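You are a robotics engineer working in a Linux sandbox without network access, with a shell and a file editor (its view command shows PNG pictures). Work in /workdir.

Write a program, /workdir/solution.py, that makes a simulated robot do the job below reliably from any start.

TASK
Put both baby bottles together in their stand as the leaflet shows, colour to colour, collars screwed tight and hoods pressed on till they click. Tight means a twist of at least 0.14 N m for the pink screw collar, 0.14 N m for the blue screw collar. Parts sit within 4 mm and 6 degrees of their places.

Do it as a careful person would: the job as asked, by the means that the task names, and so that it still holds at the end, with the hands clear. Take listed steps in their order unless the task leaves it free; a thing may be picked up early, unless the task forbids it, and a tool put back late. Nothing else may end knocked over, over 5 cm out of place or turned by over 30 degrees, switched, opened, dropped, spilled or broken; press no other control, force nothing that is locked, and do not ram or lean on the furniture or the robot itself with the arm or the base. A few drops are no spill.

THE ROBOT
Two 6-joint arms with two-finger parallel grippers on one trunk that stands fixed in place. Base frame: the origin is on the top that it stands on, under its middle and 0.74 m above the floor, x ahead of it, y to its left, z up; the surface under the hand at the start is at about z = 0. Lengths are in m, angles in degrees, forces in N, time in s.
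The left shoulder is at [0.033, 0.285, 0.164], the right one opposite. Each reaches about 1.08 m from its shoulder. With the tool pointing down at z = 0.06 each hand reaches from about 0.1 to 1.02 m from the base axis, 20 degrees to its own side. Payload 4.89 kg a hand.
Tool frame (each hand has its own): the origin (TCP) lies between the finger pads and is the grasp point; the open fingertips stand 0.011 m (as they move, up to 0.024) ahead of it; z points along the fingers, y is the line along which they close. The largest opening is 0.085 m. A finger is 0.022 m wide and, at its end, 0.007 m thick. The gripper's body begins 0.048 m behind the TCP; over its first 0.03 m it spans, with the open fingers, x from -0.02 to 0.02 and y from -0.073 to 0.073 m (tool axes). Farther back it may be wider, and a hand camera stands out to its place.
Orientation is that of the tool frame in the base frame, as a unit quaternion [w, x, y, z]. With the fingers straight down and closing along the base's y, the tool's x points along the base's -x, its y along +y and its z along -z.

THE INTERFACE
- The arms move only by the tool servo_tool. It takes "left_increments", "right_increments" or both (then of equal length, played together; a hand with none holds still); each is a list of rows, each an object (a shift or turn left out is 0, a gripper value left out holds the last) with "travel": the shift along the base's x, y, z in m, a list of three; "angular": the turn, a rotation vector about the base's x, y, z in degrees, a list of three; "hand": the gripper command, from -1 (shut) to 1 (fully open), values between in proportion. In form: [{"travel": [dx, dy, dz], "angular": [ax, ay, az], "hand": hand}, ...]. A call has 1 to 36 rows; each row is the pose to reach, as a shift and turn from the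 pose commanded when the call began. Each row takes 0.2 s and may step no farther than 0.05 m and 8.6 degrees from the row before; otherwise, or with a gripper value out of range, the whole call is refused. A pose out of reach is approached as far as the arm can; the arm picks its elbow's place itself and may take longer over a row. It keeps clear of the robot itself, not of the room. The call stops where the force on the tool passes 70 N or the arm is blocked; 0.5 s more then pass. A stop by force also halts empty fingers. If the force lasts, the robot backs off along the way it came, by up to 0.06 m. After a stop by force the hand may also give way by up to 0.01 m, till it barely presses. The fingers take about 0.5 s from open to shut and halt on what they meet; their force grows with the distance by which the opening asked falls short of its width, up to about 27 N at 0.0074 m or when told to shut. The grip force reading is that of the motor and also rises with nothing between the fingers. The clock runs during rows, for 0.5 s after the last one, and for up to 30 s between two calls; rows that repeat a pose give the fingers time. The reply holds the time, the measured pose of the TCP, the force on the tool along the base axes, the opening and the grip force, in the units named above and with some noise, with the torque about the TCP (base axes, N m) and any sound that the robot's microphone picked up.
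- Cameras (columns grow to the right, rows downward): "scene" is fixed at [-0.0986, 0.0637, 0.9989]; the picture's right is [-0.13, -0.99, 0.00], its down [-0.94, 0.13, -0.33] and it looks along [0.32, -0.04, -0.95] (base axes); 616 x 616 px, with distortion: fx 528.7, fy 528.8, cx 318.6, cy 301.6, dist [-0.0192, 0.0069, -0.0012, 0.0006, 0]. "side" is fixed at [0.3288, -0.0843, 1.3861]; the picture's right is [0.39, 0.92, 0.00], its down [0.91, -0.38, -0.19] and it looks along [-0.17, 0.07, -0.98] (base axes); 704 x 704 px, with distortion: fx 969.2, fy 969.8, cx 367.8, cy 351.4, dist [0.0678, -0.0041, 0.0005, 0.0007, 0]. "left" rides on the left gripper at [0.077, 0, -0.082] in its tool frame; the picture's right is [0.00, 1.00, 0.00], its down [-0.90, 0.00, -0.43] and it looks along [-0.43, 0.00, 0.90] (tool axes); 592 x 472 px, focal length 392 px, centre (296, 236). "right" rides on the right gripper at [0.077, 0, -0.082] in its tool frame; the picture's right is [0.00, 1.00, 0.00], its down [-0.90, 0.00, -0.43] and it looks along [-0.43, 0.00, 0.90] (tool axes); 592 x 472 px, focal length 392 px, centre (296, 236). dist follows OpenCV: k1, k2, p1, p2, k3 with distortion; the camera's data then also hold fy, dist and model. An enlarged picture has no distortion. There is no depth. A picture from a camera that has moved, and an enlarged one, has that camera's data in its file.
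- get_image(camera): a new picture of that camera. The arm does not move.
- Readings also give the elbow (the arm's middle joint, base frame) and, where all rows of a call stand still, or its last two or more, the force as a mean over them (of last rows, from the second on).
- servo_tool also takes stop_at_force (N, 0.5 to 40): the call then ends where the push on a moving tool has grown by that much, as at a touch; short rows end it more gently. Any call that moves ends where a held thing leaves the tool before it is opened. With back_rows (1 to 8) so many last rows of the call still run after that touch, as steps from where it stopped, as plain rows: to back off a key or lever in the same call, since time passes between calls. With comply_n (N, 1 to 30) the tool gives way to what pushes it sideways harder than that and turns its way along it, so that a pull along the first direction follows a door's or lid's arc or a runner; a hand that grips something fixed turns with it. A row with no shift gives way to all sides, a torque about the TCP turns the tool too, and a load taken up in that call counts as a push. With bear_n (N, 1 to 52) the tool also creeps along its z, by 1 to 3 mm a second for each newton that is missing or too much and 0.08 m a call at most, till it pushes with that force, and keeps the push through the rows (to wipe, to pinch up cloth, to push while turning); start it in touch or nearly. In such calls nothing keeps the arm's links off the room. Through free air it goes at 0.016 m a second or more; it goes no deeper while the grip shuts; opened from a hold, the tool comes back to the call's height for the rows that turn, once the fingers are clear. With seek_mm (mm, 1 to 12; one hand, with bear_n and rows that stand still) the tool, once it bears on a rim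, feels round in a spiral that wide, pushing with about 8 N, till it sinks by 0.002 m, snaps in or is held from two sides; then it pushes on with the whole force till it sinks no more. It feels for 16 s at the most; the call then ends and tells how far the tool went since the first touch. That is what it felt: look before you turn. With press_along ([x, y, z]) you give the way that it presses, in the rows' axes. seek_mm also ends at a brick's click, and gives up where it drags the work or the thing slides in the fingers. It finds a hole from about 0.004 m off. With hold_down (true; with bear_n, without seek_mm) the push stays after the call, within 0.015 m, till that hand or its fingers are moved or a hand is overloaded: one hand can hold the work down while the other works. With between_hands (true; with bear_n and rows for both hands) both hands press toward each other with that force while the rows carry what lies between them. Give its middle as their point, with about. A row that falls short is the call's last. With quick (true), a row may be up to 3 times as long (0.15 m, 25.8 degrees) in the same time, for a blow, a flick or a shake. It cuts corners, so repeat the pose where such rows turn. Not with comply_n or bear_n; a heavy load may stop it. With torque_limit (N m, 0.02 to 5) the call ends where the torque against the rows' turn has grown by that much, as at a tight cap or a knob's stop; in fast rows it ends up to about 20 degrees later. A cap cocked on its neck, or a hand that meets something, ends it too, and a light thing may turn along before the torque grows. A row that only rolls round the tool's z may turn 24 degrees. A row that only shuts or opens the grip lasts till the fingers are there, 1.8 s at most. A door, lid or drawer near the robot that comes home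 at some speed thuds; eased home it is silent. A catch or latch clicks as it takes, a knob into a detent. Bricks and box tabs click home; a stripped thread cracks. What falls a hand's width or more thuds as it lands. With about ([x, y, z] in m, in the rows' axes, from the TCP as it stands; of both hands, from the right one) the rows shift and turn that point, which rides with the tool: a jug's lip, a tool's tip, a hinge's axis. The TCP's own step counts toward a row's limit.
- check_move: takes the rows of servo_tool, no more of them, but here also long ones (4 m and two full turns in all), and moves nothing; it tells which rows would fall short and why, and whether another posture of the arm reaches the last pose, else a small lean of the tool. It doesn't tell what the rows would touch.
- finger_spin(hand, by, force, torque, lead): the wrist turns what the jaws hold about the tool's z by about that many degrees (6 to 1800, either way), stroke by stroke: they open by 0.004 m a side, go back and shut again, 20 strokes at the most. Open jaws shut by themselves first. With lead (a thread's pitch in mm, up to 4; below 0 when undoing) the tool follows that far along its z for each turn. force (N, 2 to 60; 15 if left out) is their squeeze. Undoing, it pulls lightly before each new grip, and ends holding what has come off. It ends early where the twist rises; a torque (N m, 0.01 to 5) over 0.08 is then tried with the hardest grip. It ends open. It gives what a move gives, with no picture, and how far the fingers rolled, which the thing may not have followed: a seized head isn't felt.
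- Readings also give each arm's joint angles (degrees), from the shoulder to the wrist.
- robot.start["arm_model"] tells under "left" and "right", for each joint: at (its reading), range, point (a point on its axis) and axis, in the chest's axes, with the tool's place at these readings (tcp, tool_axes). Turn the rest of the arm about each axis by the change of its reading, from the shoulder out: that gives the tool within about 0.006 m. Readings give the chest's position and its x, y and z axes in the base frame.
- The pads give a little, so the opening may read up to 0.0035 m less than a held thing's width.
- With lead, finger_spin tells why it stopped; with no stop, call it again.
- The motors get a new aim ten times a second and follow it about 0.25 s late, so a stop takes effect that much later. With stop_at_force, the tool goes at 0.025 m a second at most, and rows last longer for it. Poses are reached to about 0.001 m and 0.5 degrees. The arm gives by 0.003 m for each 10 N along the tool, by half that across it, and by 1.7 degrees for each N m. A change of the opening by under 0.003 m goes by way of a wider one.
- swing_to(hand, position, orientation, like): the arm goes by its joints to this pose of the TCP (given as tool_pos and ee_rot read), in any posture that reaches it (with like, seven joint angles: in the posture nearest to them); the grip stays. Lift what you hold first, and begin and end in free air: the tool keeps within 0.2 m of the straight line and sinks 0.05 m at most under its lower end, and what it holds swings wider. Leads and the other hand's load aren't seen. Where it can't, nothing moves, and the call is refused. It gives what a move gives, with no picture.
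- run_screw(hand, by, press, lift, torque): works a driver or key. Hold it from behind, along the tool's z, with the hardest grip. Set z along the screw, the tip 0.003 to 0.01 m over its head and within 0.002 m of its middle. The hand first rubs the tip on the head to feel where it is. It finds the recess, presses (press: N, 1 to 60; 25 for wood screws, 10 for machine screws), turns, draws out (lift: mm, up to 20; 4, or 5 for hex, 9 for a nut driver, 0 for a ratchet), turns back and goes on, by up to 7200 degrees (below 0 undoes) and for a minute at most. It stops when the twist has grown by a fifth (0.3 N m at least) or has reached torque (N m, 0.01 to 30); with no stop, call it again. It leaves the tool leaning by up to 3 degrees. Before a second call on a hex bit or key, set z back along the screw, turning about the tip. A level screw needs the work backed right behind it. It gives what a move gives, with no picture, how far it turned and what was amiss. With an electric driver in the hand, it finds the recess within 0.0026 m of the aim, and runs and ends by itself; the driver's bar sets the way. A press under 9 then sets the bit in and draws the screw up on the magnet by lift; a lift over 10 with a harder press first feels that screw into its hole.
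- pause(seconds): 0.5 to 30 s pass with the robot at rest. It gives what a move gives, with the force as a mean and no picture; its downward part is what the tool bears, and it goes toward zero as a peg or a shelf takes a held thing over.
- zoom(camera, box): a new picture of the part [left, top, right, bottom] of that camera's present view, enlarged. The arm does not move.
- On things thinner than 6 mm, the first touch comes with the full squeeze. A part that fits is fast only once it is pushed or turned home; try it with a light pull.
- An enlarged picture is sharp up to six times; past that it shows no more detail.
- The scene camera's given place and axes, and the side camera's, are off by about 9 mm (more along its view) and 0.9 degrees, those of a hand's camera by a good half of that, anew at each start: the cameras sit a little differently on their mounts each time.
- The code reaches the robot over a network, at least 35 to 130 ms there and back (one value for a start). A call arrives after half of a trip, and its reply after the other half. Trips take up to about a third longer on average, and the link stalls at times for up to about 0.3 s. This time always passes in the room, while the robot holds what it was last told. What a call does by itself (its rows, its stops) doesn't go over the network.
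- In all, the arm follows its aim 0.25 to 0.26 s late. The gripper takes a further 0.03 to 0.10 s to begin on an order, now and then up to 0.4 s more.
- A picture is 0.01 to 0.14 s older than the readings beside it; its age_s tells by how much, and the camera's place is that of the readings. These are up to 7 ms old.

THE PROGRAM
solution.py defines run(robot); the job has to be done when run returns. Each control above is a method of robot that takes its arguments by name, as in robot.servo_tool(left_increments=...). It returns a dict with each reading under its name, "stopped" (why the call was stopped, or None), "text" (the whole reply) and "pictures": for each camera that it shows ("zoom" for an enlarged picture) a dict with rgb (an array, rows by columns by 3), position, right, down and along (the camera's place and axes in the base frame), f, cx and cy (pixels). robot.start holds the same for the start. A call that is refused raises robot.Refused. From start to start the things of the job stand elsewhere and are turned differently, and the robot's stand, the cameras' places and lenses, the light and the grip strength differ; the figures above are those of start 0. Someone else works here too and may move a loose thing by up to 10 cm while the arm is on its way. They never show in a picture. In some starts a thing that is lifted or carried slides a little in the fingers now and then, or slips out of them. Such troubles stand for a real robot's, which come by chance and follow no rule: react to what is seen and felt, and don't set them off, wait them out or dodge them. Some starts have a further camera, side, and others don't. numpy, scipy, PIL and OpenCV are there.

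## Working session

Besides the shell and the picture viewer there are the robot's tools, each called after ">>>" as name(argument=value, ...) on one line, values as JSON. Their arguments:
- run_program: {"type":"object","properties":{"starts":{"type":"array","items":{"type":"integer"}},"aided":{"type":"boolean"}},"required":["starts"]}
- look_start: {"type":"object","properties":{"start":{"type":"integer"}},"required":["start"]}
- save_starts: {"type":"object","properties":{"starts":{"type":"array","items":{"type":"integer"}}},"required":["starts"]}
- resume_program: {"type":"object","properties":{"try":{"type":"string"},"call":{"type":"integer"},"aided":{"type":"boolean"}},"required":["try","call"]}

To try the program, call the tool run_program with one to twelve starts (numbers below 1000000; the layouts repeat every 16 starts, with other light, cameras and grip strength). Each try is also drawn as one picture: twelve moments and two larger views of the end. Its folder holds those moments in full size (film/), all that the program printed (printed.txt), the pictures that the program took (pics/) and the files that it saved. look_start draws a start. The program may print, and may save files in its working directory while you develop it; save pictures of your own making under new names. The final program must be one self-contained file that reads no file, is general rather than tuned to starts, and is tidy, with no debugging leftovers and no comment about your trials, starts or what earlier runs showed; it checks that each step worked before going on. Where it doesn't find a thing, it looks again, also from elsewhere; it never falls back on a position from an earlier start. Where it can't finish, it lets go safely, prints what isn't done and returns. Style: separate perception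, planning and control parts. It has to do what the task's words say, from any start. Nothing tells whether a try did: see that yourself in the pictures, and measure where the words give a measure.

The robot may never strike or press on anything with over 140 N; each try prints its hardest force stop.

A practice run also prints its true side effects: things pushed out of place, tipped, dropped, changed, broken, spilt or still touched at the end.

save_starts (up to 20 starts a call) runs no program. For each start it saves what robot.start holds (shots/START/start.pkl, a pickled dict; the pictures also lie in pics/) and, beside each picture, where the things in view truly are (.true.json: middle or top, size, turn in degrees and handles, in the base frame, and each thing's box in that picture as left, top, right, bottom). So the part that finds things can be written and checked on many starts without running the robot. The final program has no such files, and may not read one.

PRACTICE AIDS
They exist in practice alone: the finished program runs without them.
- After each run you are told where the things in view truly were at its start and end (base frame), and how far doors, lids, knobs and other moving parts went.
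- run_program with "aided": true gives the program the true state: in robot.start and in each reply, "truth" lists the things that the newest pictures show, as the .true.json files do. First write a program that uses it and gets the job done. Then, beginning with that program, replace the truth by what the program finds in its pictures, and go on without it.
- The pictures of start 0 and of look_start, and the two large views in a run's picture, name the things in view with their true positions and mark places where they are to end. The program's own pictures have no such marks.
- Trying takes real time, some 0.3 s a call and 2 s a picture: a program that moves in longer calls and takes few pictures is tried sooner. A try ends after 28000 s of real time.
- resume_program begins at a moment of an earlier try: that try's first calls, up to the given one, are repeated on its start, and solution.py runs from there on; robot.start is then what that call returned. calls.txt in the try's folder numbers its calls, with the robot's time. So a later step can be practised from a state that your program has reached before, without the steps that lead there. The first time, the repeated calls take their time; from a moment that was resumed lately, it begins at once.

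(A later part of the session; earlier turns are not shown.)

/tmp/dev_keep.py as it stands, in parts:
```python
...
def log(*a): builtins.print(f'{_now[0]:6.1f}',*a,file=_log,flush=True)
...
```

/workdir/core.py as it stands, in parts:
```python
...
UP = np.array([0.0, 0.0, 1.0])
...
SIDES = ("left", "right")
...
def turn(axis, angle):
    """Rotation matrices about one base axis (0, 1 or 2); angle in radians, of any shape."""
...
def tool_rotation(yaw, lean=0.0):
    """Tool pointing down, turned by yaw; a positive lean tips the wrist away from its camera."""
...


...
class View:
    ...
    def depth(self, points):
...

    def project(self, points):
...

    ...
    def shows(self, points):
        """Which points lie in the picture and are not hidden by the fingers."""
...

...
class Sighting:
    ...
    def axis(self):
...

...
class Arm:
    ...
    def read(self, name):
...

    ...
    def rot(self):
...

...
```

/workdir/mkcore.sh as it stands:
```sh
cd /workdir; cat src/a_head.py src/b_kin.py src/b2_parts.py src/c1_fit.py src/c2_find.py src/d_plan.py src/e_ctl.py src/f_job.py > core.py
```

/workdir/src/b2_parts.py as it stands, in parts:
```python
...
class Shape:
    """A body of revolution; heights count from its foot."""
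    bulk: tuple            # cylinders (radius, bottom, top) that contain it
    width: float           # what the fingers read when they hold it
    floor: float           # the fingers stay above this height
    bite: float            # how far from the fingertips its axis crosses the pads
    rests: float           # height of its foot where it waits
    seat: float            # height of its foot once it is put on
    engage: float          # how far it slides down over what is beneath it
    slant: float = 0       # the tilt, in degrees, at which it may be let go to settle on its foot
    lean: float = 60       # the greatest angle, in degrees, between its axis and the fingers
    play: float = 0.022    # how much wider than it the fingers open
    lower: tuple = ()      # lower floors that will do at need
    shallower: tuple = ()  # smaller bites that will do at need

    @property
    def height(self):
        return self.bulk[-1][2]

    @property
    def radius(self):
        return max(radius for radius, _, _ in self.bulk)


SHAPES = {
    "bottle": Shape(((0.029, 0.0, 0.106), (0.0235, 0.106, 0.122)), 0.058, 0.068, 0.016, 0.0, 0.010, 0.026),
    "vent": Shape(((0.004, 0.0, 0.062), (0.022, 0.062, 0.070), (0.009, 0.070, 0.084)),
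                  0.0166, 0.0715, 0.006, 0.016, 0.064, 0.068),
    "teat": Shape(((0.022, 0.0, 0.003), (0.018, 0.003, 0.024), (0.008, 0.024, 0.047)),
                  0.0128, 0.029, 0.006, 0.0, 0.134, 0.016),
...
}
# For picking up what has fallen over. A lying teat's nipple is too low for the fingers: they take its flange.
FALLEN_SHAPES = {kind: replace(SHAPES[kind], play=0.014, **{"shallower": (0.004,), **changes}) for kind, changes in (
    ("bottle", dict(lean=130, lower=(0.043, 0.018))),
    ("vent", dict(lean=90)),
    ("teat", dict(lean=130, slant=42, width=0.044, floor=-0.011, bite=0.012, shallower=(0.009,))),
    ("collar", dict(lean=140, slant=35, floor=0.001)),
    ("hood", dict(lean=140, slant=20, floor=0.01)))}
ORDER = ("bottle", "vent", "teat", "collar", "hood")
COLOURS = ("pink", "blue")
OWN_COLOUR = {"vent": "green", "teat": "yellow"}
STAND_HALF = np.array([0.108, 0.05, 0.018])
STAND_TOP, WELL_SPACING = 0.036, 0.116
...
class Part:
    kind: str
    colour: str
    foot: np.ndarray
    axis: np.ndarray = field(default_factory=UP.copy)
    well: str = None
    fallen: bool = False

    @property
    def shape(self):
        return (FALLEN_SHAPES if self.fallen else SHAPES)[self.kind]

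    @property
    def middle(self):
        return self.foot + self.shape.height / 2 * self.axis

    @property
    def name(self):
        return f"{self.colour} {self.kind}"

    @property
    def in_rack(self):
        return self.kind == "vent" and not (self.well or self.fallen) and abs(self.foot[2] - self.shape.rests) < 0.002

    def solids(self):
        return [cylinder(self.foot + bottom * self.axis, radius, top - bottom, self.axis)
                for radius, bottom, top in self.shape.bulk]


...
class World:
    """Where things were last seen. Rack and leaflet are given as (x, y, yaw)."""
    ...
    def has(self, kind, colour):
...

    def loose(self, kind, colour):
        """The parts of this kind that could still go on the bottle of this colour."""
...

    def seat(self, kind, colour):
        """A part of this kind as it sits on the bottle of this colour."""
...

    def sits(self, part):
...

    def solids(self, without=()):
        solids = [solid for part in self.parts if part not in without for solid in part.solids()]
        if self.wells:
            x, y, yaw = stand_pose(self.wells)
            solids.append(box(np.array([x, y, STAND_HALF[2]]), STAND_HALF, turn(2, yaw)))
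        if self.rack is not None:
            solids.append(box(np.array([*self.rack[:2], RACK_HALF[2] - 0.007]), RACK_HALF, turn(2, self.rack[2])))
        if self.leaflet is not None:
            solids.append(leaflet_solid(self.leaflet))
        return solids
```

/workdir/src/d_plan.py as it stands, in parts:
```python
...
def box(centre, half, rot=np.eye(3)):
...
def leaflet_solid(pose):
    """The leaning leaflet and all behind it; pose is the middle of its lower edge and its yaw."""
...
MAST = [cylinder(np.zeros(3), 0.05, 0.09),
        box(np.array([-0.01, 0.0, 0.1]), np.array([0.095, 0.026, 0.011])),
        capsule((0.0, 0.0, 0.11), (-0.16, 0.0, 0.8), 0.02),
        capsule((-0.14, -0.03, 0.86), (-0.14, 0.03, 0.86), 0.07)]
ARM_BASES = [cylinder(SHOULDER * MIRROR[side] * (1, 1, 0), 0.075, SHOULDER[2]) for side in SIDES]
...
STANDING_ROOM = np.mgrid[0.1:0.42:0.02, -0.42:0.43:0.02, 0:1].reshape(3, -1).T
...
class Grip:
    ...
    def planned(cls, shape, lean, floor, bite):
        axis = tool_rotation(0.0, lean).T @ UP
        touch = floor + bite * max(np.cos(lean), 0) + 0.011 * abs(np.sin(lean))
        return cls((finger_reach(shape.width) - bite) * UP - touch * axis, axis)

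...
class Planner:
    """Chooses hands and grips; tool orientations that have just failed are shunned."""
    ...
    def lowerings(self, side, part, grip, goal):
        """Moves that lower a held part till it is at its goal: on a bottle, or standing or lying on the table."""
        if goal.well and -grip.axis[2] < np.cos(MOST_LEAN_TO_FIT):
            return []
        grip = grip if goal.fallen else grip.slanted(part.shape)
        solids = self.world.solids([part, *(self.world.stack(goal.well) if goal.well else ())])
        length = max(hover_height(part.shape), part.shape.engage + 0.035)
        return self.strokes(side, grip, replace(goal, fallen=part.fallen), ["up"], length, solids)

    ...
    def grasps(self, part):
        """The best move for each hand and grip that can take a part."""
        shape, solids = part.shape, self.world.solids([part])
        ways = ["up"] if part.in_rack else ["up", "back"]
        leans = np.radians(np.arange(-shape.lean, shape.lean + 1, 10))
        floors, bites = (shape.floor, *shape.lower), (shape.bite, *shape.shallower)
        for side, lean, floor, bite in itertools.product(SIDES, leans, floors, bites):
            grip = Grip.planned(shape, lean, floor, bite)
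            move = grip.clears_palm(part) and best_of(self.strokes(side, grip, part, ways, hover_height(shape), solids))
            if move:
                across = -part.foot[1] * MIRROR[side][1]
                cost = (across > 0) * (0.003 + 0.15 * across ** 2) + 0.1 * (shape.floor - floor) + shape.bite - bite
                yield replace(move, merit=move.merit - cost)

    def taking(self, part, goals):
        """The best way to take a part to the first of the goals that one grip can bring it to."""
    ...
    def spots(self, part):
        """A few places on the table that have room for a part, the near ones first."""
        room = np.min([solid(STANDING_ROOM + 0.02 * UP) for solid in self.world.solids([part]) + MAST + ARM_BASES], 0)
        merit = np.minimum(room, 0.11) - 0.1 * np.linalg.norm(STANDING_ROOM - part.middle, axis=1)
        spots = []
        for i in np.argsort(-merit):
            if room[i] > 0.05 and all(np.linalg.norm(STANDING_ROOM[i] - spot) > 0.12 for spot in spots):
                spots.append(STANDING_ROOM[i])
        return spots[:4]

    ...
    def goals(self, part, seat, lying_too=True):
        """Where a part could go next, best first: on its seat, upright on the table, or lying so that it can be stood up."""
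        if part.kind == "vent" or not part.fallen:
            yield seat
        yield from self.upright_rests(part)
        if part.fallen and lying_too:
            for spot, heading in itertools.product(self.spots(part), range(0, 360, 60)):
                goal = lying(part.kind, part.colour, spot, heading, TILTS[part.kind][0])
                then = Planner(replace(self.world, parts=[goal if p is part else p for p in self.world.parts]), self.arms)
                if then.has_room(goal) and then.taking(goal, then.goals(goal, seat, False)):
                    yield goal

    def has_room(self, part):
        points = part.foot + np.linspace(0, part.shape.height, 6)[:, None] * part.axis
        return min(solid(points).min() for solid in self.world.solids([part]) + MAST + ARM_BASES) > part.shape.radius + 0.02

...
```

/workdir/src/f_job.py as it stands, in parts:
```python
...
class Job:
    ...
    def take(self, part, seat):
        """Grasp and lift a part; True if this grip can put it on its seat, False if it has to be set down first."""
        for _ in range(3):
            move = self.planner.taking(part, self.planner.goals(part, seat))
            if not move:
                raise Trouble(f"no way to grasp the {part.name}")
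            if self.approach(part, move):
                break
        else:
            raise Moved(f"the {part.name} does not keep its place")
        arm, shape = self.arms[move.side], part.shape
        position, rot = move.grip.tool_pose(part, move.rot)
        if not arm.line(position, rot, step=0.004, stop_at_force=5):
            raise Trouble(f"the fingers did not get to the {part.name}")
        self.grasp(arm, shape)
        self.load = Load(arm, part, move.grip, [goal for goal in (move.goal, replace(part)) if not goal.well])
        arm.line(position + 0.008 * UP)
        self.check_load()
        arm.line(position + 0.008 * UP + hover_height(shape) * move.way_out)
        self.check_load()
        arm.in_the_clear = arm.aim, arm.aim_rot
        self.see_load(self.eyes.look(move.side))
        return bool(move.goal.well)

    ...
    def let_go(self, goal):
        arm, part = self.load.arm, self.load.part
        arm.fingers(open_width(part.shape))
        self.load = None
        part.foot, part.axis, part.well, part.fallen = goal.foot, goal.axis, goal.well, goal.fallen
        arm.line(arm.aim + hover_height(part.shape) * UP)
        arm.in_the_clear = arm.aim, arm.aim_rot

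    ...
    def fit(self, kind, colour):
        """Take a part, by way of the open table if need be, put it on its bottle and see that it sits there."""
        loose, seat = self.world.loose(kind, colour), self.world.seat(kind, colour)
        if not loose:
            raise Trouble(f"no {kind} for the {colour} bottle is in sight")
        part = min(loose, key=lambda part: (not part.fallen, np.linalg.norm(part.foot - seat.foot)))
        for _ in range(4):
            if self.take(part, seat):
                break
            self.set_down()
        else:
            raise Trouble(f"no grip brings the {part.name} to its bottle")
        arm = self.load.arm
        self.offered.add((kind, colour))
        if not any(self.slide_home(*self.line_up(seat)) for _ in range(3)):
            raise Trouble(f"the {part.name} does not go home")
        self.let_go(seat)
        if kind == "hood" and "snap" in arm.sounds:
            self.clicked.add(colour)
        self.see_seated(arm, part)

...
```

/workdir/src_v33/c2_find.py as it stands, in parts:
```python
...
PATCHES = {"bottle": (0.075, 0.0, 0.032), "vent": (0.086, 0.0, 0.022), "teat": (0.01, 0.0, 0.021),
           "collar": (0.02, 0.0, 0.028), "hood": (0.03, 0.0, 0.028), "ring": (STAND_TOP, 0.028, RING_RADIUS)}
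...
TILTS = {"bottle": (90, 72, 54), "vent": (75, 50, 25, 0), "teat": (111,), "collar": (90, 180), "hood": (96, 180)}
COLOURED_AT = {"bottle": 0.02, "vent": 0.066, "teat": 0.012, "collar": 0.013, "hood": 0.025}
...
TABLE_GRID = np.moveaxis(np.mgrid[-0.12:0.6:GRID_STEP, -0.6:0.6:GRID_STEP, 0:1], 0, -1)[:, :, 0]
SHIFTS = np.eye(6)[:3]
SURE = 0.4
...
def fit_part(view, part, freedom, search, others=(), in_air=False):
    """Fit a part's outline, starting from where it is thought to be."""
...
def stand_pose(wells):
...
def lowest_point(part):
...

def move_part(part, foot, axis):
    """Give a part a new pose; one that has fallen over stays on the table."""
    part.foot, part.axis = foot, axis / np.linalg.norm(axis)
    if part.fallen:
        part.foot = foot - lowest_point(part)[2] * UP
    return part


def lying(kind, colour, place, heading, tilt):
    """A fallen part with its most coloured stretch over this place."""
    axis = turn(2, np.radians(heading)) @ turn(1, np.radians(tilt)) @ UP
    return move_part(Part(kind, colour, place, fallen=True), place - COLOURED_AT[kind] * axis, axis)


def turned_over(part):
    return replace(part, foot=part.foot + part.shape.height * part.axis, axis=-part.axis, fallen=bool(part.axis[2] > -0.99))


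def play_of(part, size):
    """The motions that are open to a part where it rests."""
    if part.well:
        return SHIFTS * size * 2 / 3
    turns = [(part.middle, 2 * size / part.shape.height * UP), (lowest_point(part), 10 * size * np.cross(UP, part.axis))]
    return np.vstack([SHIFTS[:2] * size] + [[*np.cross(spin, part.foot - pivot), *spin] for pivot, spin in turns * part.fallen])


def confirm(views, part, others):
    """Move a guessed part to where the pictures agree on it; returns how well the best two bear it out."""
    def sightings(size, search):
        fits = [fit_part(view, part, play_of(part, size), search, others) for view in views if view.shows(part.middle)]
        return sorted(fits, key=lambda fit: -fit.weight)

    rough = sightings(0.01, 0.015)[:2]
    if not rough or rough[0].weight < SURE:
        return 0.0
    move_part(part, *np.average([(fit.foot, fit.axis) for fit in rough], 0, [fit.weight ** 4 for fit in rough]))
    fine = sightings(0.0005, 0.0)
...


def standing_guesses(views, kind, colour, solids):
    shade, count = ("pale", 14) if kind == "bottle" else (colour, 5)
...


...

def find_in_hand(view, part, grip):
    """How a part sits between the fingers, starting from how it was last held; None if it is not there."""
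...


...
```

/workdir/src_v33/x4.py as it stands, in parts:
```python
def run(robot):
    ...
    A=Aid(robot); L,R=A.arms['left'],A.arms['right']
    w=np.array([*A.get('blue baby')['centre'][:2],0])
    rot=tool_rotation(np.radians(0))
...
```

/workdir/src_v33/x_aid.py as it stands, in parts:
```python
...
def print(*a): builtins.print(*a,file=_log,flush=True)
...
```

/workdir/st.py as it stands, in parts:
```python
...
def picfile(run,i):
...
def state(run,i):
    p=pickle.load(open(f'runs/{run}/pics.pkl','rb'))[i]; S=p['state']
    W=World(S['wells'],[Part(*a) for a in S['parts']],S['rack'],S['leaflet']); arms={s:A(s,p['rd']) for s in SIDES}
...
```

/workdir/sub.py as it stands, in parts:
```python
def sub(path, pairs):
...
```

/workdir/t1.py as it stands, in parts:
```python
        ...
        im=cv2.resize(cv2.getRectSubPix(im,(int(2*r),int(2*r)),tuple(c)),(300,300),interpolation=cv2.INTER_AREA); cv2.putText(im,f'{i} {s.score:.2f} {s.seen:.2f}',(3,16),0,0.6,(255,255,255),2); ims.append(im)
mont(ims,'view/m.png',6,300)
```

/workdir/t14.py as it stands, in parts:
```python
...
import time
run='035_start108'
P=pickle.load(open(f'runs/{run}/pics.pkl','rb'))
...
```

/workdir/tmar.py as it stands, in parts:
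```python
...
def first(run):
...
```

```bash
cd /workdir; cp core.py solution.py; for s in 16 17 18 20 22 24 26 27; do echo "== $s"; grep -E "DROPPED|RECOVERED|GIVE UP|TROUBLE|FAILED|TAKE.*\*" runs/036_start$s/log.txt | grep -vE "no clear path|dropped" | sed -E 's/^ *[0-9.]+ //; s/TROUBLE [0-9]+/!/; s/TAKE [0-9]+/T/; s/ merit//; s/  +/ /g' | cut -c1-110 | uniq | awk '{printf "%s | ", $0} /RECOVERED|GIVE/{print ""}'; done
```

```text
== 16
RECOVERED bottle 1 | 
DROPPED blue bottle 7 [135.4 -95.4 155.1] | ! no bottle for the blue bottle is in sight | GIVE UP bottle | 
DROPPED yellow teat 0 [ 35.1 112.7 196.6] | RECOVERED teat 1 | 
DROPPED blue collar 3 [ 58.8 -121.4 161.3] | RECOVERED collar 1 | 
DROPPED pink hood 7 [142.2 20.4 242. ] | ! not found hood | GIVE UP hood | 
== 17
RECOVERED bottle 1 | 
DROPPED pink bottle 1 [229.2 -95.6 177.7] | RECOVERED bottle 1 | 
DROPPED green vent 5 [209.6 9.2 261.7] | T green vent* [298.3 -53.5 14.8] right to lying [ 236.8 -240. ] lean 90 tool 24 -2.2 | T green vent* [ 236.8 -240. 14.8] right to pink [186.7 -15.3] lean 40 tool 35 11.8 | ! the green vent is no longer where it was | T green vent* [ 235.6 -225.8 14.6] right to pink [186.7 -15.3] lean 40 tool 35 1.4 | RECOVERED vent 2 | 
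DROPPED yellow teat 3 [113.3 168.7 150.5] | T yellow teat* [-32. 164.2 13.2] right to upright [260. 420.] lean 80 tool 32 4.5 | RECOVERED teat 1 | 
DROPPED blue collar 5 [ 100.7 -109.4 217.2] | RECOVERED collar 1 | 
DROPPED pink hood 1 [ 87.4 -112.1 200.3] | RECOVERED hood 1 | 
== 18
RECOVERED bottle 1 | 
DROPPED blue bottle 3 [190.6 -73.1 239.3] | T blue bottle* [275.3 -74.9 30. ] left to upright [ 300. -380.] lean 60 tool 35 1.7 | RECOVERED bottle 1 | 
DROPPED green vent 2 [319.6 120.2 263.3] | T green vent* [329.3 6.6 15. ] right to lying [268.4 -0.1] lean 90 tool 42 0.0 | T green vent* [268.4 -0.1 14.8] right to blue [ 165. -121.7] lean 40 tool 36 11.6 | RECOVERED vent 1 | 
DROPPED yellow teat 12 [ 164.5 -119.3 239.5] | ! not found teat | GIVE UP teat | 
DROPPED blue collar 3 [ 93.5 -130. 183.4] | RECOVERED collar 1 | 
DROPPED blue hood 1 [ 179.8 -173.7 210. ] | T blue hood* [ 302.1 -225.3 26.7] right to upright [ 260. -320.] lean -80 tool 26 1.2 | RECOVERED hood 1 | 
== 20
RECOVERED bottle 1 | 
DROPPED blue bottle 1 [171. 41.5 271.5] | T blue bottle* [ 72.3 254.7 29.4] left to upright [120. 200.] lean -70 tool 36 -7.8 | RECOVERED bottle 1 | 
DROPPED green vent 17 [150.7 -61.6 259.3] | T green vent* [ 349.5 -117. 14.7] right to blue [152.1 -61.6] lean 40 tool 35 11.4 | RECOVERED vent 1 | 
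DROPPED yellow teat 16 [159.1 -70.6 240.5] | ! not found teat | GIVE UP teat | 
DROPPED pink collar 5 [179.7 52.1 238.6] | T pink collar* [60.7 92.8 13.2] right to lying [100. 200.] lean -140 tool 40 1.5 | T pink collar* [100. 200. 28.] left to upright [100. 200.] lean -70 tool 20 12.1 | ! the pink collar is no longer where it was | T pink collar* [ 98.7 226.9 27.9] left to upright [100. 200.] lean 70 tool 29 12.1 | RECOVERED collar 2 | 
DROPPED pink hood 4 [203.8 -89.1 192.9] | RECOVERED hood 1 | 
== 22
RECOVERED bottle 1 | 
DROPPED pink bottle 3 [218.2 -17.4 167.6] | RECOVERED bottle 1 | 
DROPPED green vent 1 [213.3 16.2 253.2] | T green vent* [351.3 5.4 14.8] | ! no way to grasp the green vent | T green vent* [351.2 5.4 14.6] | ! no way to grasp the green vent | T green vent* [351.3 5.9 14.8] | ! no way to grasp the green vent | GIVE UP vent | 
DROPPED yellow teat 2 [-18.5 259.2 141.1] | T yellow teat* [ 31.5 237.5 13.4] left to upright [100. 220.] lean -80 tool 32 11.2 | RECOVERED teat 1 | 
DROPPED pink collar 10 [187.4 -0.5 239.9] | T pink collar* [138.2 211.3 28.1] left to upright [260. 400.] lean -80 tool 31 10.1 | RECOVERED collar 1 | 
DROPPED pink hood 6 [187.7 4.1 241.1] | T pink hood* [ 58.4 -54.2 27.4] | ! no way to grasp the pink hood | T pink hood* [ 58.2 -54.3 27.3] | ! no way to grasp the pink hood | T pink hood* [ 57.9 -54.8 26.8] | ! no way to grasp the pink hood | GIVE UP hood | 
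== 24
RECOVERED bottle 1 | 
DROPPED blue bottle 7 [ 201.8 -117.9 158.1] | ! no bottle for the blue bottle is in sight | GIVE UP bottle | 
DROPPED yellow teat 2 [-16.1 199.6 302.6] | T yellow teat* [-54.5 265.7 13.2] right to lying [270.7 400. ] lean 110 tool 9 1.6 | T yellow teat* [-54.5 265.7 13.2] right to lying [270.7 400. ] lean -120 tool 10 3.7 | T yellow teat* [-54.5 265.7 13.2] right to lying [270.7 400. ] lean 110 tool 9 -5.9 | GIVE UP teat | 
DROPPED pink collar 2 [193.3 23.1 222.2] | RECOVERED collar 1 | 
DROPPED pink hood 6 [ 229.4 -186. 128.2] | RECOVERED hood 1 | 
== 26
RECOVERED bottle 1 | 
DROPPED blue bottle 1 [206.9 -48.7 286.5] | ! the blue bottle does not sit on the blue bottle | RECOVERED bottle 2 | 
DROPPED green vent 10 [ 122.1 -112.9 263.7] | T green vent* [384.4 13.5 14.8] right to blue [ 122. -116.1] lean 40 tool 48 1.9 | RECOVERED vent 1 | 
DROPPED yellow teat 4 [ 71.9 161.2 170. ] | T yellow teat* [-10.8 177.7 13.1] left to upright [260. 420.] lean -80 tool 31 11.7 | RECOVERED teat 1 | 
DROPPED pink collar 7 [159.7 -5.3 238.3] | T pink collar* [233.6 212. 13.2] right to lying [400. 400.] lean -140 tool 40 -11.8 | ! the pink collar is no longer where it was | T pink collar* [232.6 210.9 13.2] right to lying [400. 400.] lean -140 tool 40 -21.3 | ! the pink collar is no longer where it was | T pink collar* [232.8 211.7 13.2] right to lying [400. 400.] lean -140 tool 40 -31.1 | ! the pink collar is no longer where it was | GIVE UP collar | 
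DROPPED pink hood 3 [170.9 -37.9 235.9] | T pink hood* [ 322.3 -190.5 26.6] right to upright [ 280. -200.] lean 60 tool 36 10.5 | RECOVERED hood 1 | 
== 27
RECOVERED bottle 1 | 
DROPPED blue bottle 8 [197.7 -77.4 159.2] | T blue bottle* [ 207.1 -343. 30.3] right to lying [ 361. -420.] lean 110 tool 17 -6.3 | ! the blue bottle is no longer where it was | T blue bottle* [ 198.6 -331.5 43.6] right to upright [ 220. -220.] lean -70 tool 48 -5.2 | ! the blue bottle is no longer where it was | T blue bottle* [ 207.4 -345.6 29.5] right to lying [ 361. -420.] lean -110 tool 21 -14.3 | ! the blue bottle is no longer where it was | GIVE UP bottle | 
DROPPED yellow teat 6 [235.1 -23.5 239. ] | T yellow teat* [257.4 75.3 13.2] left to upright [200. 240.] lean -90 tool 22 7.0 | RECOVERED teat 1 | 
DROPPED blue collar 5 [199.6 -69.6 242. ] | RECOVERED collar 1 | 
! the pink hood is no longer where it was | GIVE UP hood | 
```

```bash
cd /workdir && sed -n '/DROPPED blue bottle/,/GIVE UP/p' runs/036_start16/log.txt | grep -v "no clear" | cut -c1-200; sed -n '/DROPPED yellow teat/,/GIVE UP/p' runs/036_start24/log.txt | cut -c1-150 | head -12;  sed -n '/DROPPED pink collar/,/GIVE UP/p' runs/036_start26/log.txt | grep -v "no clear" | cut -c1-200 | head -12; sed -n 16,62p src/c2_find.py | cut -c1-170
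```

```text
 129.0 DROPPED blue bottle 7 [135.4 -95.4 155.1]
 129.0 TROUBLE 70 dropped
 159.4 stock False 6 [] 9
 217.6 stock False 12 [] 9
 287.5 stock False 18 [] 9
 334.3 stock False 20 [] 9
 334.3 TROUBLE 132 no bottle for the blue bottle is in sight
 396.4 stock False 6 [] 9
 450.3 stock False 12 [] 9
 520.1 stock False 18 [] 9
 566.8 stock False 20 [] 9
 566.8 TROUBLE 194 no bottle for the blue bottle is in sight
 657.5 stock False 12 [] 9
 727.4 stock False 18 [] 9
 774.1 stock False 20 [] 9
 774.1 TROUBLE 256 no bottle for the blue bottle is in sight
 904.4 stock False 18 [] 9
 951.1 stock False 20 [] 9
 951.1 GIVE UP bottle
 996.8 DROPPED yellow teat 2 [-16.1 199.6 302.6]
 996.8 TROUBLE 320 dropped
1032.7 stock False 6 [('yellow teat*', 'err [-0.5 -1.2  1.1] tilt 110.6(110)')] 9
1091.2 stock False 12 [('yellow teat*', 'err [-0.5 -1.3  1.2] tilt 110.3(110)')] 9
1161.5 stock False 18 [('yellow teat*', 'err [-0.5 -1.3  1.2] tilt 110.3(110)')] 9
1199.9 TROUBLE 379 no clear path for the left arm
1199.9 TROUBLE 379 no clear path for the left arm
1199.9 TROUBLE 379 no clear path for the left arm
1208.3 TROUBLE 383 no clear path for the right arm
1208.3 TROUBLE 383 no clear path for the right arm
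1208.3 TROUBLE 383 no clear path for the right arm
1208.3 stock False 20 [('yellow teat*', 'err [-0.5 -1.3  1.2] tilt 110.3(110)')] 9
 604.0 DROPPED pink collar 7 [159.7  -5.3 238.3]
 604.0 TROUBLE 268 dropped
 636.1 stock True 6 [('pink collar*', 'err [ 0.6  2.  -2.8] tilt 180.0(171)')] 10
 636.1 TAKE 288 pink collar* [233.6 212.   13.2] right to lying [400. 400.] lean -140 tool 40 merit -11.8
 676.8    locate 91 pink collar True 0.37/0.91 [235.9 210.3  26.2] err [ 2.9  0.3 -2.8] tilt 180.0(171)
 678.0    locate 92 pink collar False 0.25/0.77 [235.9 210.3  26.2] err [ 2.9  0.3 -2.8] tilt 180.0(171)
 678.0 TROUBLE 294 the pink collar is no longer where it was
 714.0 stock True 6 [('pink collar*', 'err [-0.4  0.9 -2.8] tilt 180.0(171)')] 10
 714.0 TAKE 316 pink collar* [232.6 210.9  13.2] right to lying [400. 400.] lean -140 tool 40 merit -21.3
 754.4    locate 101 pink collar True 0.42/1.00 [233.8 210.3  26.2] err [ 0.8  0.3 -2.8] tilt 180.0(171)
 755.7    locate 102 pink collar False 0.36/1.00 [233.8 210.3  26.2] err [ 0.8  0.3 -2.8] tilt 180.0(171)
 755.7 TROUBLE 322 the pink collar is no longer where it was
# The tilts at which a fallen part comes to rest: on its side first, then propped up by something or upside down.
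TILTS = {"bottle": (90, 72, 54), "vent": (75, 50, 25, 0), "teat": (111,), "collar": (90, 180), "hood": (96, 180)}
COLOURED_AT = {"bottle": 0.02, "vent": 0.066, "teat": 0.012, "collar": 0.013, "hood": 0.025}
WOOD_CHROMA = np.array([0.186, 0.325])
GRID_STEP = 0.003
TABLE_GRID = np.moveaxis(np.mgrid[-0.12:0.6:GRID_STEP, -0.6:0.6:GRID_STEP, 0:1], 0, -1)[:, :, 0]
SHIFTS = np.eye(6)[:3]
SURE = 0.4


def wood_cast(views):
    """A camera's colour cast, from the table top that fills most of its pictures."""
    pixels = np.vstack([chroma(view.rgb[::4, ::4])[view.free[::4, ::4] > 0] for view in views])
    wood = np.median(pixels[pixels[:, 1] > np.median(pixels[:, 1]) - 0.05], 0)
    return wood - WOOD_CHROMA


def colour_peaks(views, colour, patch, count, solids=()):
    """Places on the table over which the pictures show a patch of this colour, likeliest first."""
    level, inner, outer = patch
    points = TABLE_GRID + level * UP
    radius = np.hypot(*np.mgrid[-18:19, -18:19]) * GRID_STEP
    inside, around = (radius >= inner) & (radius <= outer), (radius > outer + 0.004) & (radius < outer + 0.014)
    kernel = np.float32(inside / inside.sum() - 0.7 * around / around.sum())
    responses = [cv2.filter2D(np.float32(view.shows(points) * tint(view.likeness(view.sample(view.project(points)), colour))),
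                              -1, kernel) for view in views]
    response = np.sort(responses, 0)[-2:].mean(0)
    peaks = (response == ndimage.maximum_filter(response, 9)) & (response > 0.06)
    places = TABLE_GRID[peaks][np.argsort(-response[peaks])]
    for solid in solids:
        places = places[solid(places + 0.01 * UP) > 0.005]
    return places[:count]


def hidden_by(view, parts, floor=-np.inf):
    """A test for points that lie behind one of the parts or below a level."""
    def hidden(points):
        result = points[:, 2] < floor
        for part in parts:
            if segment_distance(part.middle, view.origin, points).min() < 0.07:
                frame = upright_to(part.axis)
                result |= PROFILES[part.kind].pierced((points - part.foot) @ frame, (view.origin - part.foot) @ frame, True)
        return result
    return hidden


def fit_part(view, part, freedom, search, others=(), in_air=False):
```

```bash
cd /workdir && python3 - <<'EOF'
from st import *
import re
def best(run,t0,t1,pt,k=2):
    P=pickle.load(open(f'runs/{run}/pics.pkl','rb')); out=[]
    for i,p in enumerate(P):
        if t0<p['t']<t1 and p['cam'] in SIDES:
            W,arms,v,load,_=state(run,i); pt=np.array(pt)
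            if v.shows(pt): out.append((v.depth(pt),i,v.project(pt)))
    ims=[]
    for d,i,c in sorted(out,key=lambda x:x[0])[:k]:
        im=cv2.imread(picfile(run,i)); r=int(392*0.11/d); im=cv2.getRectSubPix(im,(2*r,2*r),tuple(map(float,c))); im=cv2.resize(im,(300,300),interpolation=cv2.INTER_CUBIC); cv2.putText(im,f'{run[-2:]}:{i}',(5,20),0,0.7,(0,0,255),2); ims.append(im)
    return ims+[np.zeros((300,300,3),np.uint8)]*(k-len(ims))
def span(run,a,b):
    L=open(f'runs/{run}/log.txt').read().split('\n'); i=next(j for j,l in enumerate(L) if a in l); j=next(j for j in range(i,len(L)) if b in L[j]); return float(L[i].split()[0]),float(L[j].split()[0])
ims=[]
for run,a,pt in (('036_start16','DROPPED blue bottle',(0.048,-0.165,0.029)),('036_start22','DROPPED green vent',(0.351,0.005,0.015)),('036_start22','DROPPED pink hood',(0.058,-0.055,0.026)),('036_start26','DROPPED pink collar',(0.233,0.21,0.016)),('036_start24','DROPPED blue bottle',(0.177,-0.071,0.097))):
    t0,t1=span(run,a,'GIVE UP'); ims.append(np.vstack(best(run,t0,min(t1,t0+130),pt)))
cv2.imwrite('view/m.png',np.hstack(ims))
EOF
```

```text
(no output)
```

View /workdir/view/m.png

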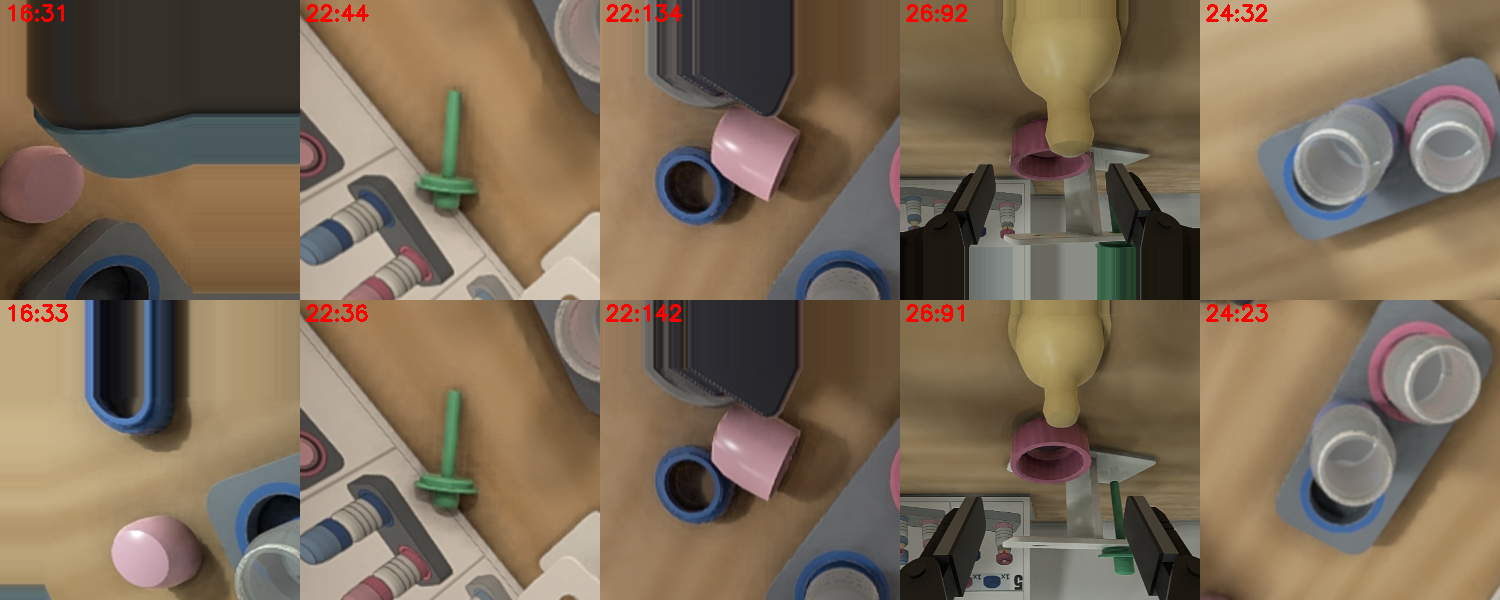

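```bash
cd /workdir && python3 - <<'EOF'
from sub import sub
sub('src/b2_parts.py',[
("""    lean: float = 60       # the greatest angle, in degrees, between its axis and the fingers
""","""    leans: tuple = (0, 60)  # the least and the greatest angle, in degrees, between its axis and the fingers
    endwise: bool = False  # whether the fingers close on its two ends
"""),
("""    ("bottle", dict(lean=130, lower=(0.043, 0.018))),
    ("vent", dict(lean=90)),
    ("teat", dict(lean=130, slant=42, width=0.044, floor=-0.011, bite=0.012, shallower=(0.009,))),
    ("collar", dict(lean=140, slant=35, floor=0.001)),
    ("hood", dict(lean=140, slant=20, floor=0.01)))}
""","""    ("bottle", dict(leans=(0, 130), lower=(0.043, 0.018))),
    ("vent", dict(leans=(0, 90))),
    ("teat", dict(leans=(0, 130), slant=42, width=0.044, floor=-0.011, bite=0.012, shallower=(0.009,))),
    ("collar", dict(leans=(0, 140), slant=35, floor=0.001)),
    ("hood", dict(leans=(0, 140), slant=20, floor=0.01)))}
# For drawing it out of a corner that leaves no room for that grip: by its thin end, or by both ends.
WEDGED_SHAPES = {kind: replace(SHAPES[kind], play=0.014, **changes) for kind, changes in (
    ("bottle", dict(leans=(0, 130), width=0.046, floor=0.1, bite=0.008)),
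    ("vent", dict(leans=(50, 130), width=0.008, floor=0.012, bite=0.005, lower=(0.002,))),
    ("teat", dict(leans=(90, 130), slant=42, floor=0.027, bite=0.005)),
    ("collar", dict(leans=(90, 90), endwise=True, width=0.026, floor=0.002, bite=0.0)),
    ("hood", dict(leans=(90, 90), endwise=True, width=0.051, floor=0.0145, bite=0.005)))}
"""),
("""# For picking up what has fallen over. A lying teat's nipple is too low for the fingers: they take its flange.""",
"""# For standing up what has fallen over. A lying teat's nipple is too low for leaning fingers: they take its flange."""),
("""    fallen: bool = False

    @property
    def shape(self):
        return (FALLEN_SHAPES if self.fallen else SHAPES)[self.kind]
""","""    fallen: bool = False
    wedged: bool = False

    @property
    def shape(self):
        return (WEDGED_SHAPES if self.wedged else FALLEN_SHAPES if self.fallen else SHAPES)[self.kind]
"""),
])
sub('src/d_plan.py',[
("""        axis = tool_rotation(0.0, lean).T @ UP
""","""        axis = turn(2, shape.endwise * np.pi / 2) @ tool_rotation(0.0, lean).T @ UP
"""),
("""replace(goal, fallen=part.fallen), ["up"]""","""replace(goal, fallen=part.fallen, wedged=part.wedged), ["up"]"""),
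("""        leans = np.radians(np.arange(-shape.lean, shape.lean + 1, 10))
""","""        leans = [np.radians(lean) for lean in range(-180, 180, 10) if shape.leans[0] <= abs(lean) <= shape.leans[1]]
"""),
("""    def has_room(self, part):
""","""    def fetching(self, part, seat):
        \"\"\"The next move that brings a part nearer to its seat; it counts as wedged if the usual grips will not do.\"\"\"
        for part.wedged in (False, True)[:1 + part.fallen]:
            if move := self.taking(part, self.goals(part, seat)):
                return move
        return None

    def has_room(self, part):
"""),
])
sub('src/f_job.py',[
("""            move = self.planner.taking(part, self.planner.goals(part, seat))
""","""            move = self.planner.fetching(part, seat)
"""),
("""        part.foot, part.axis, part.well, part.fallen = goal.foot, goal.axis, goal.well, goal.fallen
""","""        part.foot, part.axis, part.well, part.fallen, part.wedged = goal.foot, goal.axis, goal.well, goal.fallen, False
"""),
("""        part = min(loose, key=lambda part: (not part.fallen, np.linalg.norm(part.foot - seat.foot)))
""","""        loose.sort(key=lambda part: (not part.fallen, np.linalg.norm(part.foot - seat.foot)))
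        part = next((part for part in loose[:-1] if self.planner.fetching(part, seat)), loose[-1])
"""),
])
sub('src/c2_find.py',[
("""    return np.vstack([SHIFTS[:2] * size] + [[*np.cross""","""    if part.axis[2] < -0.95:
        turns = [(part.middle, 15 * size * across) for across in np.eye(3)[:2]]
    return np.vstack([SHIFTS[:2] * size] + [[*np.cross"""),
])
EOF
sh mkcore.sh; cat > t16.py <<'EOF'
from st import *
import time
def show(m): return 'none' if not m else '%s %s tool %.0f merit %.1f'%(m.side,'seat' if m.goal.well else 'lying' if m.goal.fallen else 'upright',np.degrees(np.arccos(-m.rot[2,2].clip(-1,1))),1000*m.merit)
for i in (91,92,101,102):
    W,arms,v,load,p=state('036_start26',i); part=[x for x in W.parts if x.fallen][0]
    t=[t for t in p['truth'] if t['name'].startswith('pink screw')][0]
    for k in range(2):
        s=fit_part(v,part,play_of(part,0.006),0.01,W.parts); move_part(part,s.foot,s.axis)
        print(i,'%.2f'%s.weight,(1000*(part.middle-t['centre'])).round(1),'%.0f/%d'%(np.degrees(np.arccos(part.axis[2])),t['tilt']),end=' | ')
    print()
for run,kind,tt in (('035_start108','teat',1200),('036_start22','vent',None),('036_start22','hood',None),('036_start24','teat',1300)):
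    P=pickle.load(open(f'runs/{run}/pics.pkl','rb'))
    i=max(j for j,p in enumerate(P) if p['cam'] in SIDES and any(a[0]==kind and a[5] for a in p['state']['parts']))
    W,arms,v,load,p=state(run,i); part=[x for x in W.parts if x.fallen and x.kind==kind][0]; t0=time.process_time()
    m=Planner(W,arms).fetching(part,W.seat(kind,'pink')); print(run,part.name,part.middle,part.wedged,show(m),'%.0fs'%(time.process_time()-t0))
P=pickle.load(open('runs/036_start16/pics.pkl','rb')); last=None
for p in P:
    t=[t for t in p['truth'] if t['name'].startswith('blue baby')][0]
    if last is None or np.linalg.norm(np.subtract(t['centre'],last))>0.005: print(p['t'],t['centre'],t['tilt']); last=t['centre']
print([ (t['centre'],t['tilt']) for t in pickle.load(open('runs/036_start27/pics.pkl','rb'))[40]['truth'] if t['name'].startswith('blue baby')])
EOF
OMP_NUM_THREADS=1 python3 t16.py
```

```text
91 0.60 [5.3 0.4 1.9] 167/171 | 91 0.84 [-2.   0.1 -0.1] 173/171 | 
92 0.62 [ 7.6 -1.3  1.8] 167/171 | 92 0.62 [-3.   0.5 -0.1] 173/171 | 
101 0.53 [2.6 1.1 1.1] 169/171 | 101 0.96 [-1.   0.3 -0. ] 173/171 | 
102 0.41 [ 1.8  0.4 -2.3] 179/171 | 102 0.41 [ 1.   0.2 -2.1] 178/171 | 
035_start108 yellow teat [0.1554 0.4294 0.0134] True none 3s
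036_start22 green vent [0.3512 0.0058 0.0148] True right lying tool 4 merit 17.9 13s
036_start22 pink hood [ 0.0579 -0.0548  0.0268] True none 4s
036_start24 yellow teat [-0.0545  0.2657  0.0134] False right lying tool 9 merit 1.6 9s
12.1 [0.259, 0.091, 0.061] 0
124.1 [0.26, 0.092, 0.155] 0
129.0 [0.154, -0.08, 0.097] 2
1400.2 [0.048, -0.165, 0.029] 90
[([0.19, -0.045, 0.077], 47)]
```

```bash
cd /workdir && python3 - <<'EOF'
from sub import sub
s=open('src/c2_find.py').read()
a=s.index('def move_part('); b=s.index('def turned_over(')
s=s[:a]+'''def move_part(part, foot, axis):
    """Give a part a new pose; one that has fallen over stays on what it rests on."""
    level = lowest_point(part)[2]
    part.foot, part.axis = foot, axis / np.linalg.norm(axis)
    if part.fallen:
        part.foot = foot + (level - lowest_point(part)[2]) * UP
    return part


def lying(kind, colour, place, heading, tilt):
    """A fallen part with its most coloured stretch over this place."""
    axis = turn(2, np.radians(heading)) @ turn(1, np.radians(tilt)) @ UP
    return move_part(Part(kind, colour, place, fallen=True), place - COLOURED_AT[kind] * axis, axis)


'''+s[b:]
a=s.index('def play_of('); b=s.index('def confirm(')
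s=s[:a]+'''def play_of(part, size):
    """The motions that are open to a part where it rests."""
    if part.well:
        return SHIFTS * size * 2 / 3
    across = np.cross(UP, part.axis)
    if np.linalg.norm(across) > 0.03:
        turns = [(part.middle, 2 * size / part.shape.height * UP), (lowest_point(part), 10 * size * across / np.linalg.norm(across))]
    else:
        turns = [(part.middle, 10 * size * spin) for spin in np.eye(3)[:2]]
    return np.vstack([SHIFTS[:2] * size] + [[*np.cross(spin, part.foot - pivot), *spin] for pivot, spin in turns * part.fallen])


'''+s[b:]
a=s.index('def standing_guesses('); b=s.index('def find_in_hand(')
s=s[:a]+'''def best_fits(views, parts):
    """For each of the two pictures that show these guesses best, the guess that fits it best."""
    middles = np.array([part.middle for part in parts])
    for view in sorted(views, key=lambda view: view.shows(middles).sum())[-2:]:
        fit, part = max(((fit_part(view, part, play_of(part, 0.01), 0.012), part) for part in parts), key=lambda pair: pair[0].weight)
        yield move_part(replace(part), fit.foot, fit.axis)


def standing_guesses(views, kind, colour, world):
    shade, count = ("pale", 14) if kind == "bottle" else (colour, 5)
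    seeds = colour_peaks(views, shade, PATCHES[kind], count, partial(world.open_places, level=0.0))
    return [Part(kind, colour, seed + SHAPES[kind].rests * UP) for seed in seeds]


def fallen_guesses(views, kind, colour, world):
    """For each patch of its colour, the ways that a part would best lie there; and where it might stand on the stand."""
    guesses = []
    for level, tilt in itertools.product((0.0, STAND_TOP), TILTS[kind]):
        model = lying(kind, colour, level * UP, 0, tilt)
        patch = ((model.foot + COLOURED_AT[kind] * model.axis)[2], 0.0, 0.02)
        for seed in colour_peaks(views, colour, patch, 2 if level else 4, partial(world.open_places, level=level)):
            guesses += best_fits(views, [lying(kind, colour, seed, heading, tilt) for heading in range(0, 360, 30)])
    places = world.open_places(TABLE_GRID[::6, ::6].reshape(-1, 3), STAND_TOP)
    return guesses + list(best_fits(views, [Part(kind, colour, place) for place in places]))


def overlap(first, second):
    return (np.linalg.norm((first.middle - second.middle)[:2]) < 0.035
            or min(solid(a.spine()).min() for a, b in ((first, second), (second, first)) for solid in b.solids()) < 0)


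def find_parts(views, wanted, world, fallen_too, seated):
    """Parts for the wanted (kind, colour) pairs, no two in one place; those that no picture shows are left out.

    They are sought on the table and at the places on the bottles that are given as seated.
    """
    guessers = [(standing_guesses, 1.0)] + fallen_too * [(fallen_guesses, 0.85)]
    guesses = [(trust * confirm(views, guess, world.parts), guess) for name in dict.fromkeys(wanted)
               for guesser, trust in guessers for guess in guesser(views, *name, world)]
    guesses = [(score, guess) for score, guess in guesses if not any(overlap(guess, part) for part in world.parts)]
    guesses += [(confirm(views, guess, world.parts) * world.sits(guess), guess) for guess in seated]
    places, table, scores = [], {}, np.zeros((len(wanted), len(guesses)))
    for score, guess in sorted(guesses, key=lambda pair: -pair[0]):
        place = next((i for i, first in enumerate(places) if overlap(guess, first)), len(places))
        places[place:place + 1] = places[place:place + 1] or [guess]
        for row, name in enumerate(wanted):
            if name == (guess.kind, guess.colour) and score > max(0.75 * SURE, scores[row, place]):
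                scores[row, place], table[row, place] = score, guess
    return [table[cell] for cell in zip(*linear_sum_assignment(-scores ** 2)) if cell in table]


'''+s[b:]
open('src/c2_find.py','w').write(s)
sub('src/c2_find.py',[
('''def colour_peaks(views, colour, patch, count, solids=()):
    """Places on the table over which the pictures show a patch of this colour, likeliest first."""''',
'''def colour_peaks(views, colour, patch, count, sift=np.asarray):
    """Places over which the pictures show a patch of this colour, likeliest first."""'''),
("""    places = TABLE_GRID[peaks][np.argsort(-response[peaks])]
    for solid in solids:
        places = places[solid(places + 0.01 * UP) > 0.005]
    return places[:count]
""","""    return sift(TABLE_GRID[peaks][np.argsort(-response[peaks])])[:count]
""")])
sub('src/b2_parts.py',[
("""    def solids(self):
        return [cylinder""","""    def spine(self):
        return self.foot + np.linspace(0, self.shape.height, 6)[:, None] * self.axis

    def solids(self):
        return [cylinder"""),
("""        if self.wells:
            x, y, yaw = stand_pose(self.wells)
            solids.append(box(np.array([x, y, STAND_HALF[2]]), STAND_HALF, turn(2, yaw)))
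""","""        if self.wells:
            solids.append(self.stand())
"""),
("""    def solids(self, without=()):
""","""    def stand(self):
        x, y, yaw = stand_pose(self.wells)
        return box(np.array([x, y, STAND_HALF[2]]), STAND_HALF, turn(2, yaw))

    def solids(self, without=()):
"""),
("""            solids.append(leaflet_solid(self.leaflet))
        return solids
""","""            solids.append(leaflet_solid(self.leaflet))
        return solids

    def room(self, points, without=()):
        \"\"\"How far points are from the nearest thing on the table, the robot's own feet included.\"\"\"
        return np.min([solid(points) for solid in self.solids(without) + MAST + ARM_BASES], 0)

    def open_places(self, places, level):
        \"\"\"Those of the places where something could rest: on the table, or at the level of the stand's top.\"\"\"
        places = places + level * UP
        borne = (self.stand()(places) < 0.005) | (level == 0)
        return places[borne & (self.room(places + 0.01 * UP) > 0.005)]
"""),
])
sub('src/d_plan.py',[
("""        room = np.min([solid(STANDING_ROOM + 0.02 * UP) for solid in self.world.solids([part]) + MAST + ARM_BASES], 0)
""","""        room = self.world.room(STANDING_ROOM + 0.02 * UP, [part])
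"""),
("""                if then.has_room(goal) and then.taking(goal, then.goals(goal, seat, False)):
""","""                if self.world.room(goal.spine(), [part]).min() > part.shape.radius + 0.02 and then.taking(goal, then.goals(goal, seat, False)):
"""),
("""
    def has_room(self, part):
        points = part.foot + np.linspace(0, part.shape.height, 6)[:, None] * part.axis
        return min(solid(points).min() for solid in self.world.solids([part]) + MAST + ARM_BASES) > part.shape.radius + 0.02
""",""),
])
EOF
sh mkcore.sh; cat tst.py | head -30; cat > t17.py <<'EOF'
"""take stock again on the logged recovery surveys"""
import sys,importlib,time
sys.modules['core']=importlib.import_module(sys.argv[1])
from st import *
from multiprocessing import Pool
KIND={'baby':'bottle','vent':'vent','teat':'teat','collar':'collar','hood':'hood'}
def kind(n): return next((v for a,v in KIND.items() if a in n),None)
def one(a):
    run,t,idx=a; S=[state(run,i) for i in idx]; W=S[0][0]; V=[s[2] for s in S]; T=S[-1][4]['truth']; t0=time.process_time()
    stacked=[p for p in W.parts if p.well]; wanted=[(k,OWN_COLOUR.get(k,c)) for k in ORDER for c in COLOURS if not W.has(k,c)]
    F=find_parts(V,wanted,World(W.wells,stacked,None,W.leaflet),True,[])
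    def err(f):
        t=min((t for t in T if kind(t['name'])==f.kind and (f.colour not in COLOURS or f.colour in t['name'])),key=lambda t:np.linalg.norm(t['centre']-f.middle)); return 1000*np.linalg.norm(t['centre']-f.middle),t['tilt']
    odd=[f"{f.name}{'*'*f.fallen} z{1000*f.middle[2]:.0f} tilt {np.degrees(np.arccos(f.axis[2])):.0f}({err(f)[1]}) e{err(f)[0]:.0f}" for f in F if f.fallen or err(f)[0]>4 or f.foot[2]>0.02]
    return f'{run[-2:]} t{t:.0f} {len(F)}/{len(wanted)} {time.process_time()-t0:.0f}s {odd}'
jobs=[]
for run in sorted(glob.glob(sys.argv[2])):
    run=run[5:]; P=pickle.load(open(f'runs/{run}/pics.pkl','rb'))
    for l in open(f'runs/{run}/log.txt'):
        if 'DROPPED' in l or 'TOPPLED' in l or 'slipped' in l:
            t=float(l.split()[0]); jobs.append((run,t,[i for i,p in enumerate(P) if p['t']>t and p['tag']=='survey'][:6]))
with Pool(2) as p:
    for r in p.imap(one,[j for j in jobs if len(j[2])==6]): print(r,flush=True)
EOF
OMP_NUM_THREADS=1 timeout 570 python3 t17.py core 'runs/036_*'
```

```text
from pv import *
import sys,time,itertools
def world_of(st):
    return World(dict(st['wells']),[Part(k,c,f,a,w) for k,c,f,a,w in st['parts']],st['rack'],st['leaflet'])
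def view_of(p):
    v=mkview(p,Mount(*p['state']['mount'])); v.cast=p['state']['cast']; return v
def surveys(P):
    for k,g in itertools.groupby(P,lambda p:p['tag']=='survey'):
        if k: yield list(g)
if __name__=='__main__':
  for run in sys.argv[1:]:
    for G in list(surveys(load(run)))[1:]:
        G=G[:6]; V=[view_of(p) for p in G]; W=world_of(G[0]['state']); T=true_world(G[-1]['truth']); t0=time.process_time()
        w=find_stand(V,W); w2=find_stand(V,World())
        print(run[5:],G[0]['n'],len(G),sum(bool(p.well) for p in W.parts),'known',np.concatenate([(W.wells[k]-T.wells[k])[:2] for k in COLOURS])*1000,'found',np.concatenate([(w[k]-T.wells[k])[:2] for k in COLOURS])*1000,'fresh',w2 and np.concatenate([(w2[k]-T.wells[k])[:2] for k in COLOURS])*1000,'%.1fs'%(time.process_time()-t0))
16 t129 9/9 63s ['blue bottle z97 tilt 0(0) e0']
16 t1001 9/9 62s ['blue bottle z97 tilt 0(0) e0']
16 t1142 9/9 63s ['blue bottle z97 tilt 0(0) e1']
16 t1400 9/9 62s ['blue bottle* z29 tilt 91(90) e1', 'pink hood* z63 tilt 97(97) e1']
17 t128 9/9 67s []
17 t240 8/8 49s ['green vent* z15 tilt 76(75) e1']
17 t458 7/7 46s ['yellow teat* z13 tilt 110(110) e2']
17 t572 7/7 44s []
17 t651 7/7 46s []
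18 t121 9/9 64s ['blue bottle* z30 tilt 89(90) e2']
18 t283 8/8 48s ['green vent* z15 tilt 76(76) e1']
18 t442 7/7 43s ['yellow teat z60 tilt 0(0) e1']
18 t1316 7/7 45s ['yellow teat z60 tilt 0(0) e1']
18 t1575 7/7 43s ['yellow teat z60 tilt 0(0) e1', 'blue hood* z27 tilt 96(97) e1']
20 t120 9/9 56s ['blue bottle* z29 tilt 91(90) e1']
20 t270 8/8 42s ['green vent* z15 tilt 74(75) e1']
20 t397 6/7 39s []
20 t1252 6/7 39s ['pink collar* z14 tilt 179(180) e1']
20 t1843 6/7 34s []
22 t124 9/9 50s []
22 t240 8/8 33s ['green vent* z15 tilt 76(75) e1']
22 t609 8/8 36s ['green vent* z15 tilt 76(75) e1', 'yellow teat* z13 tilt 110(110) e2']
22 t733 7/8 35s ['green vent* z15 tilt 76(75) e0', 'pink collar* z28 tilt 89(90) e1']
```

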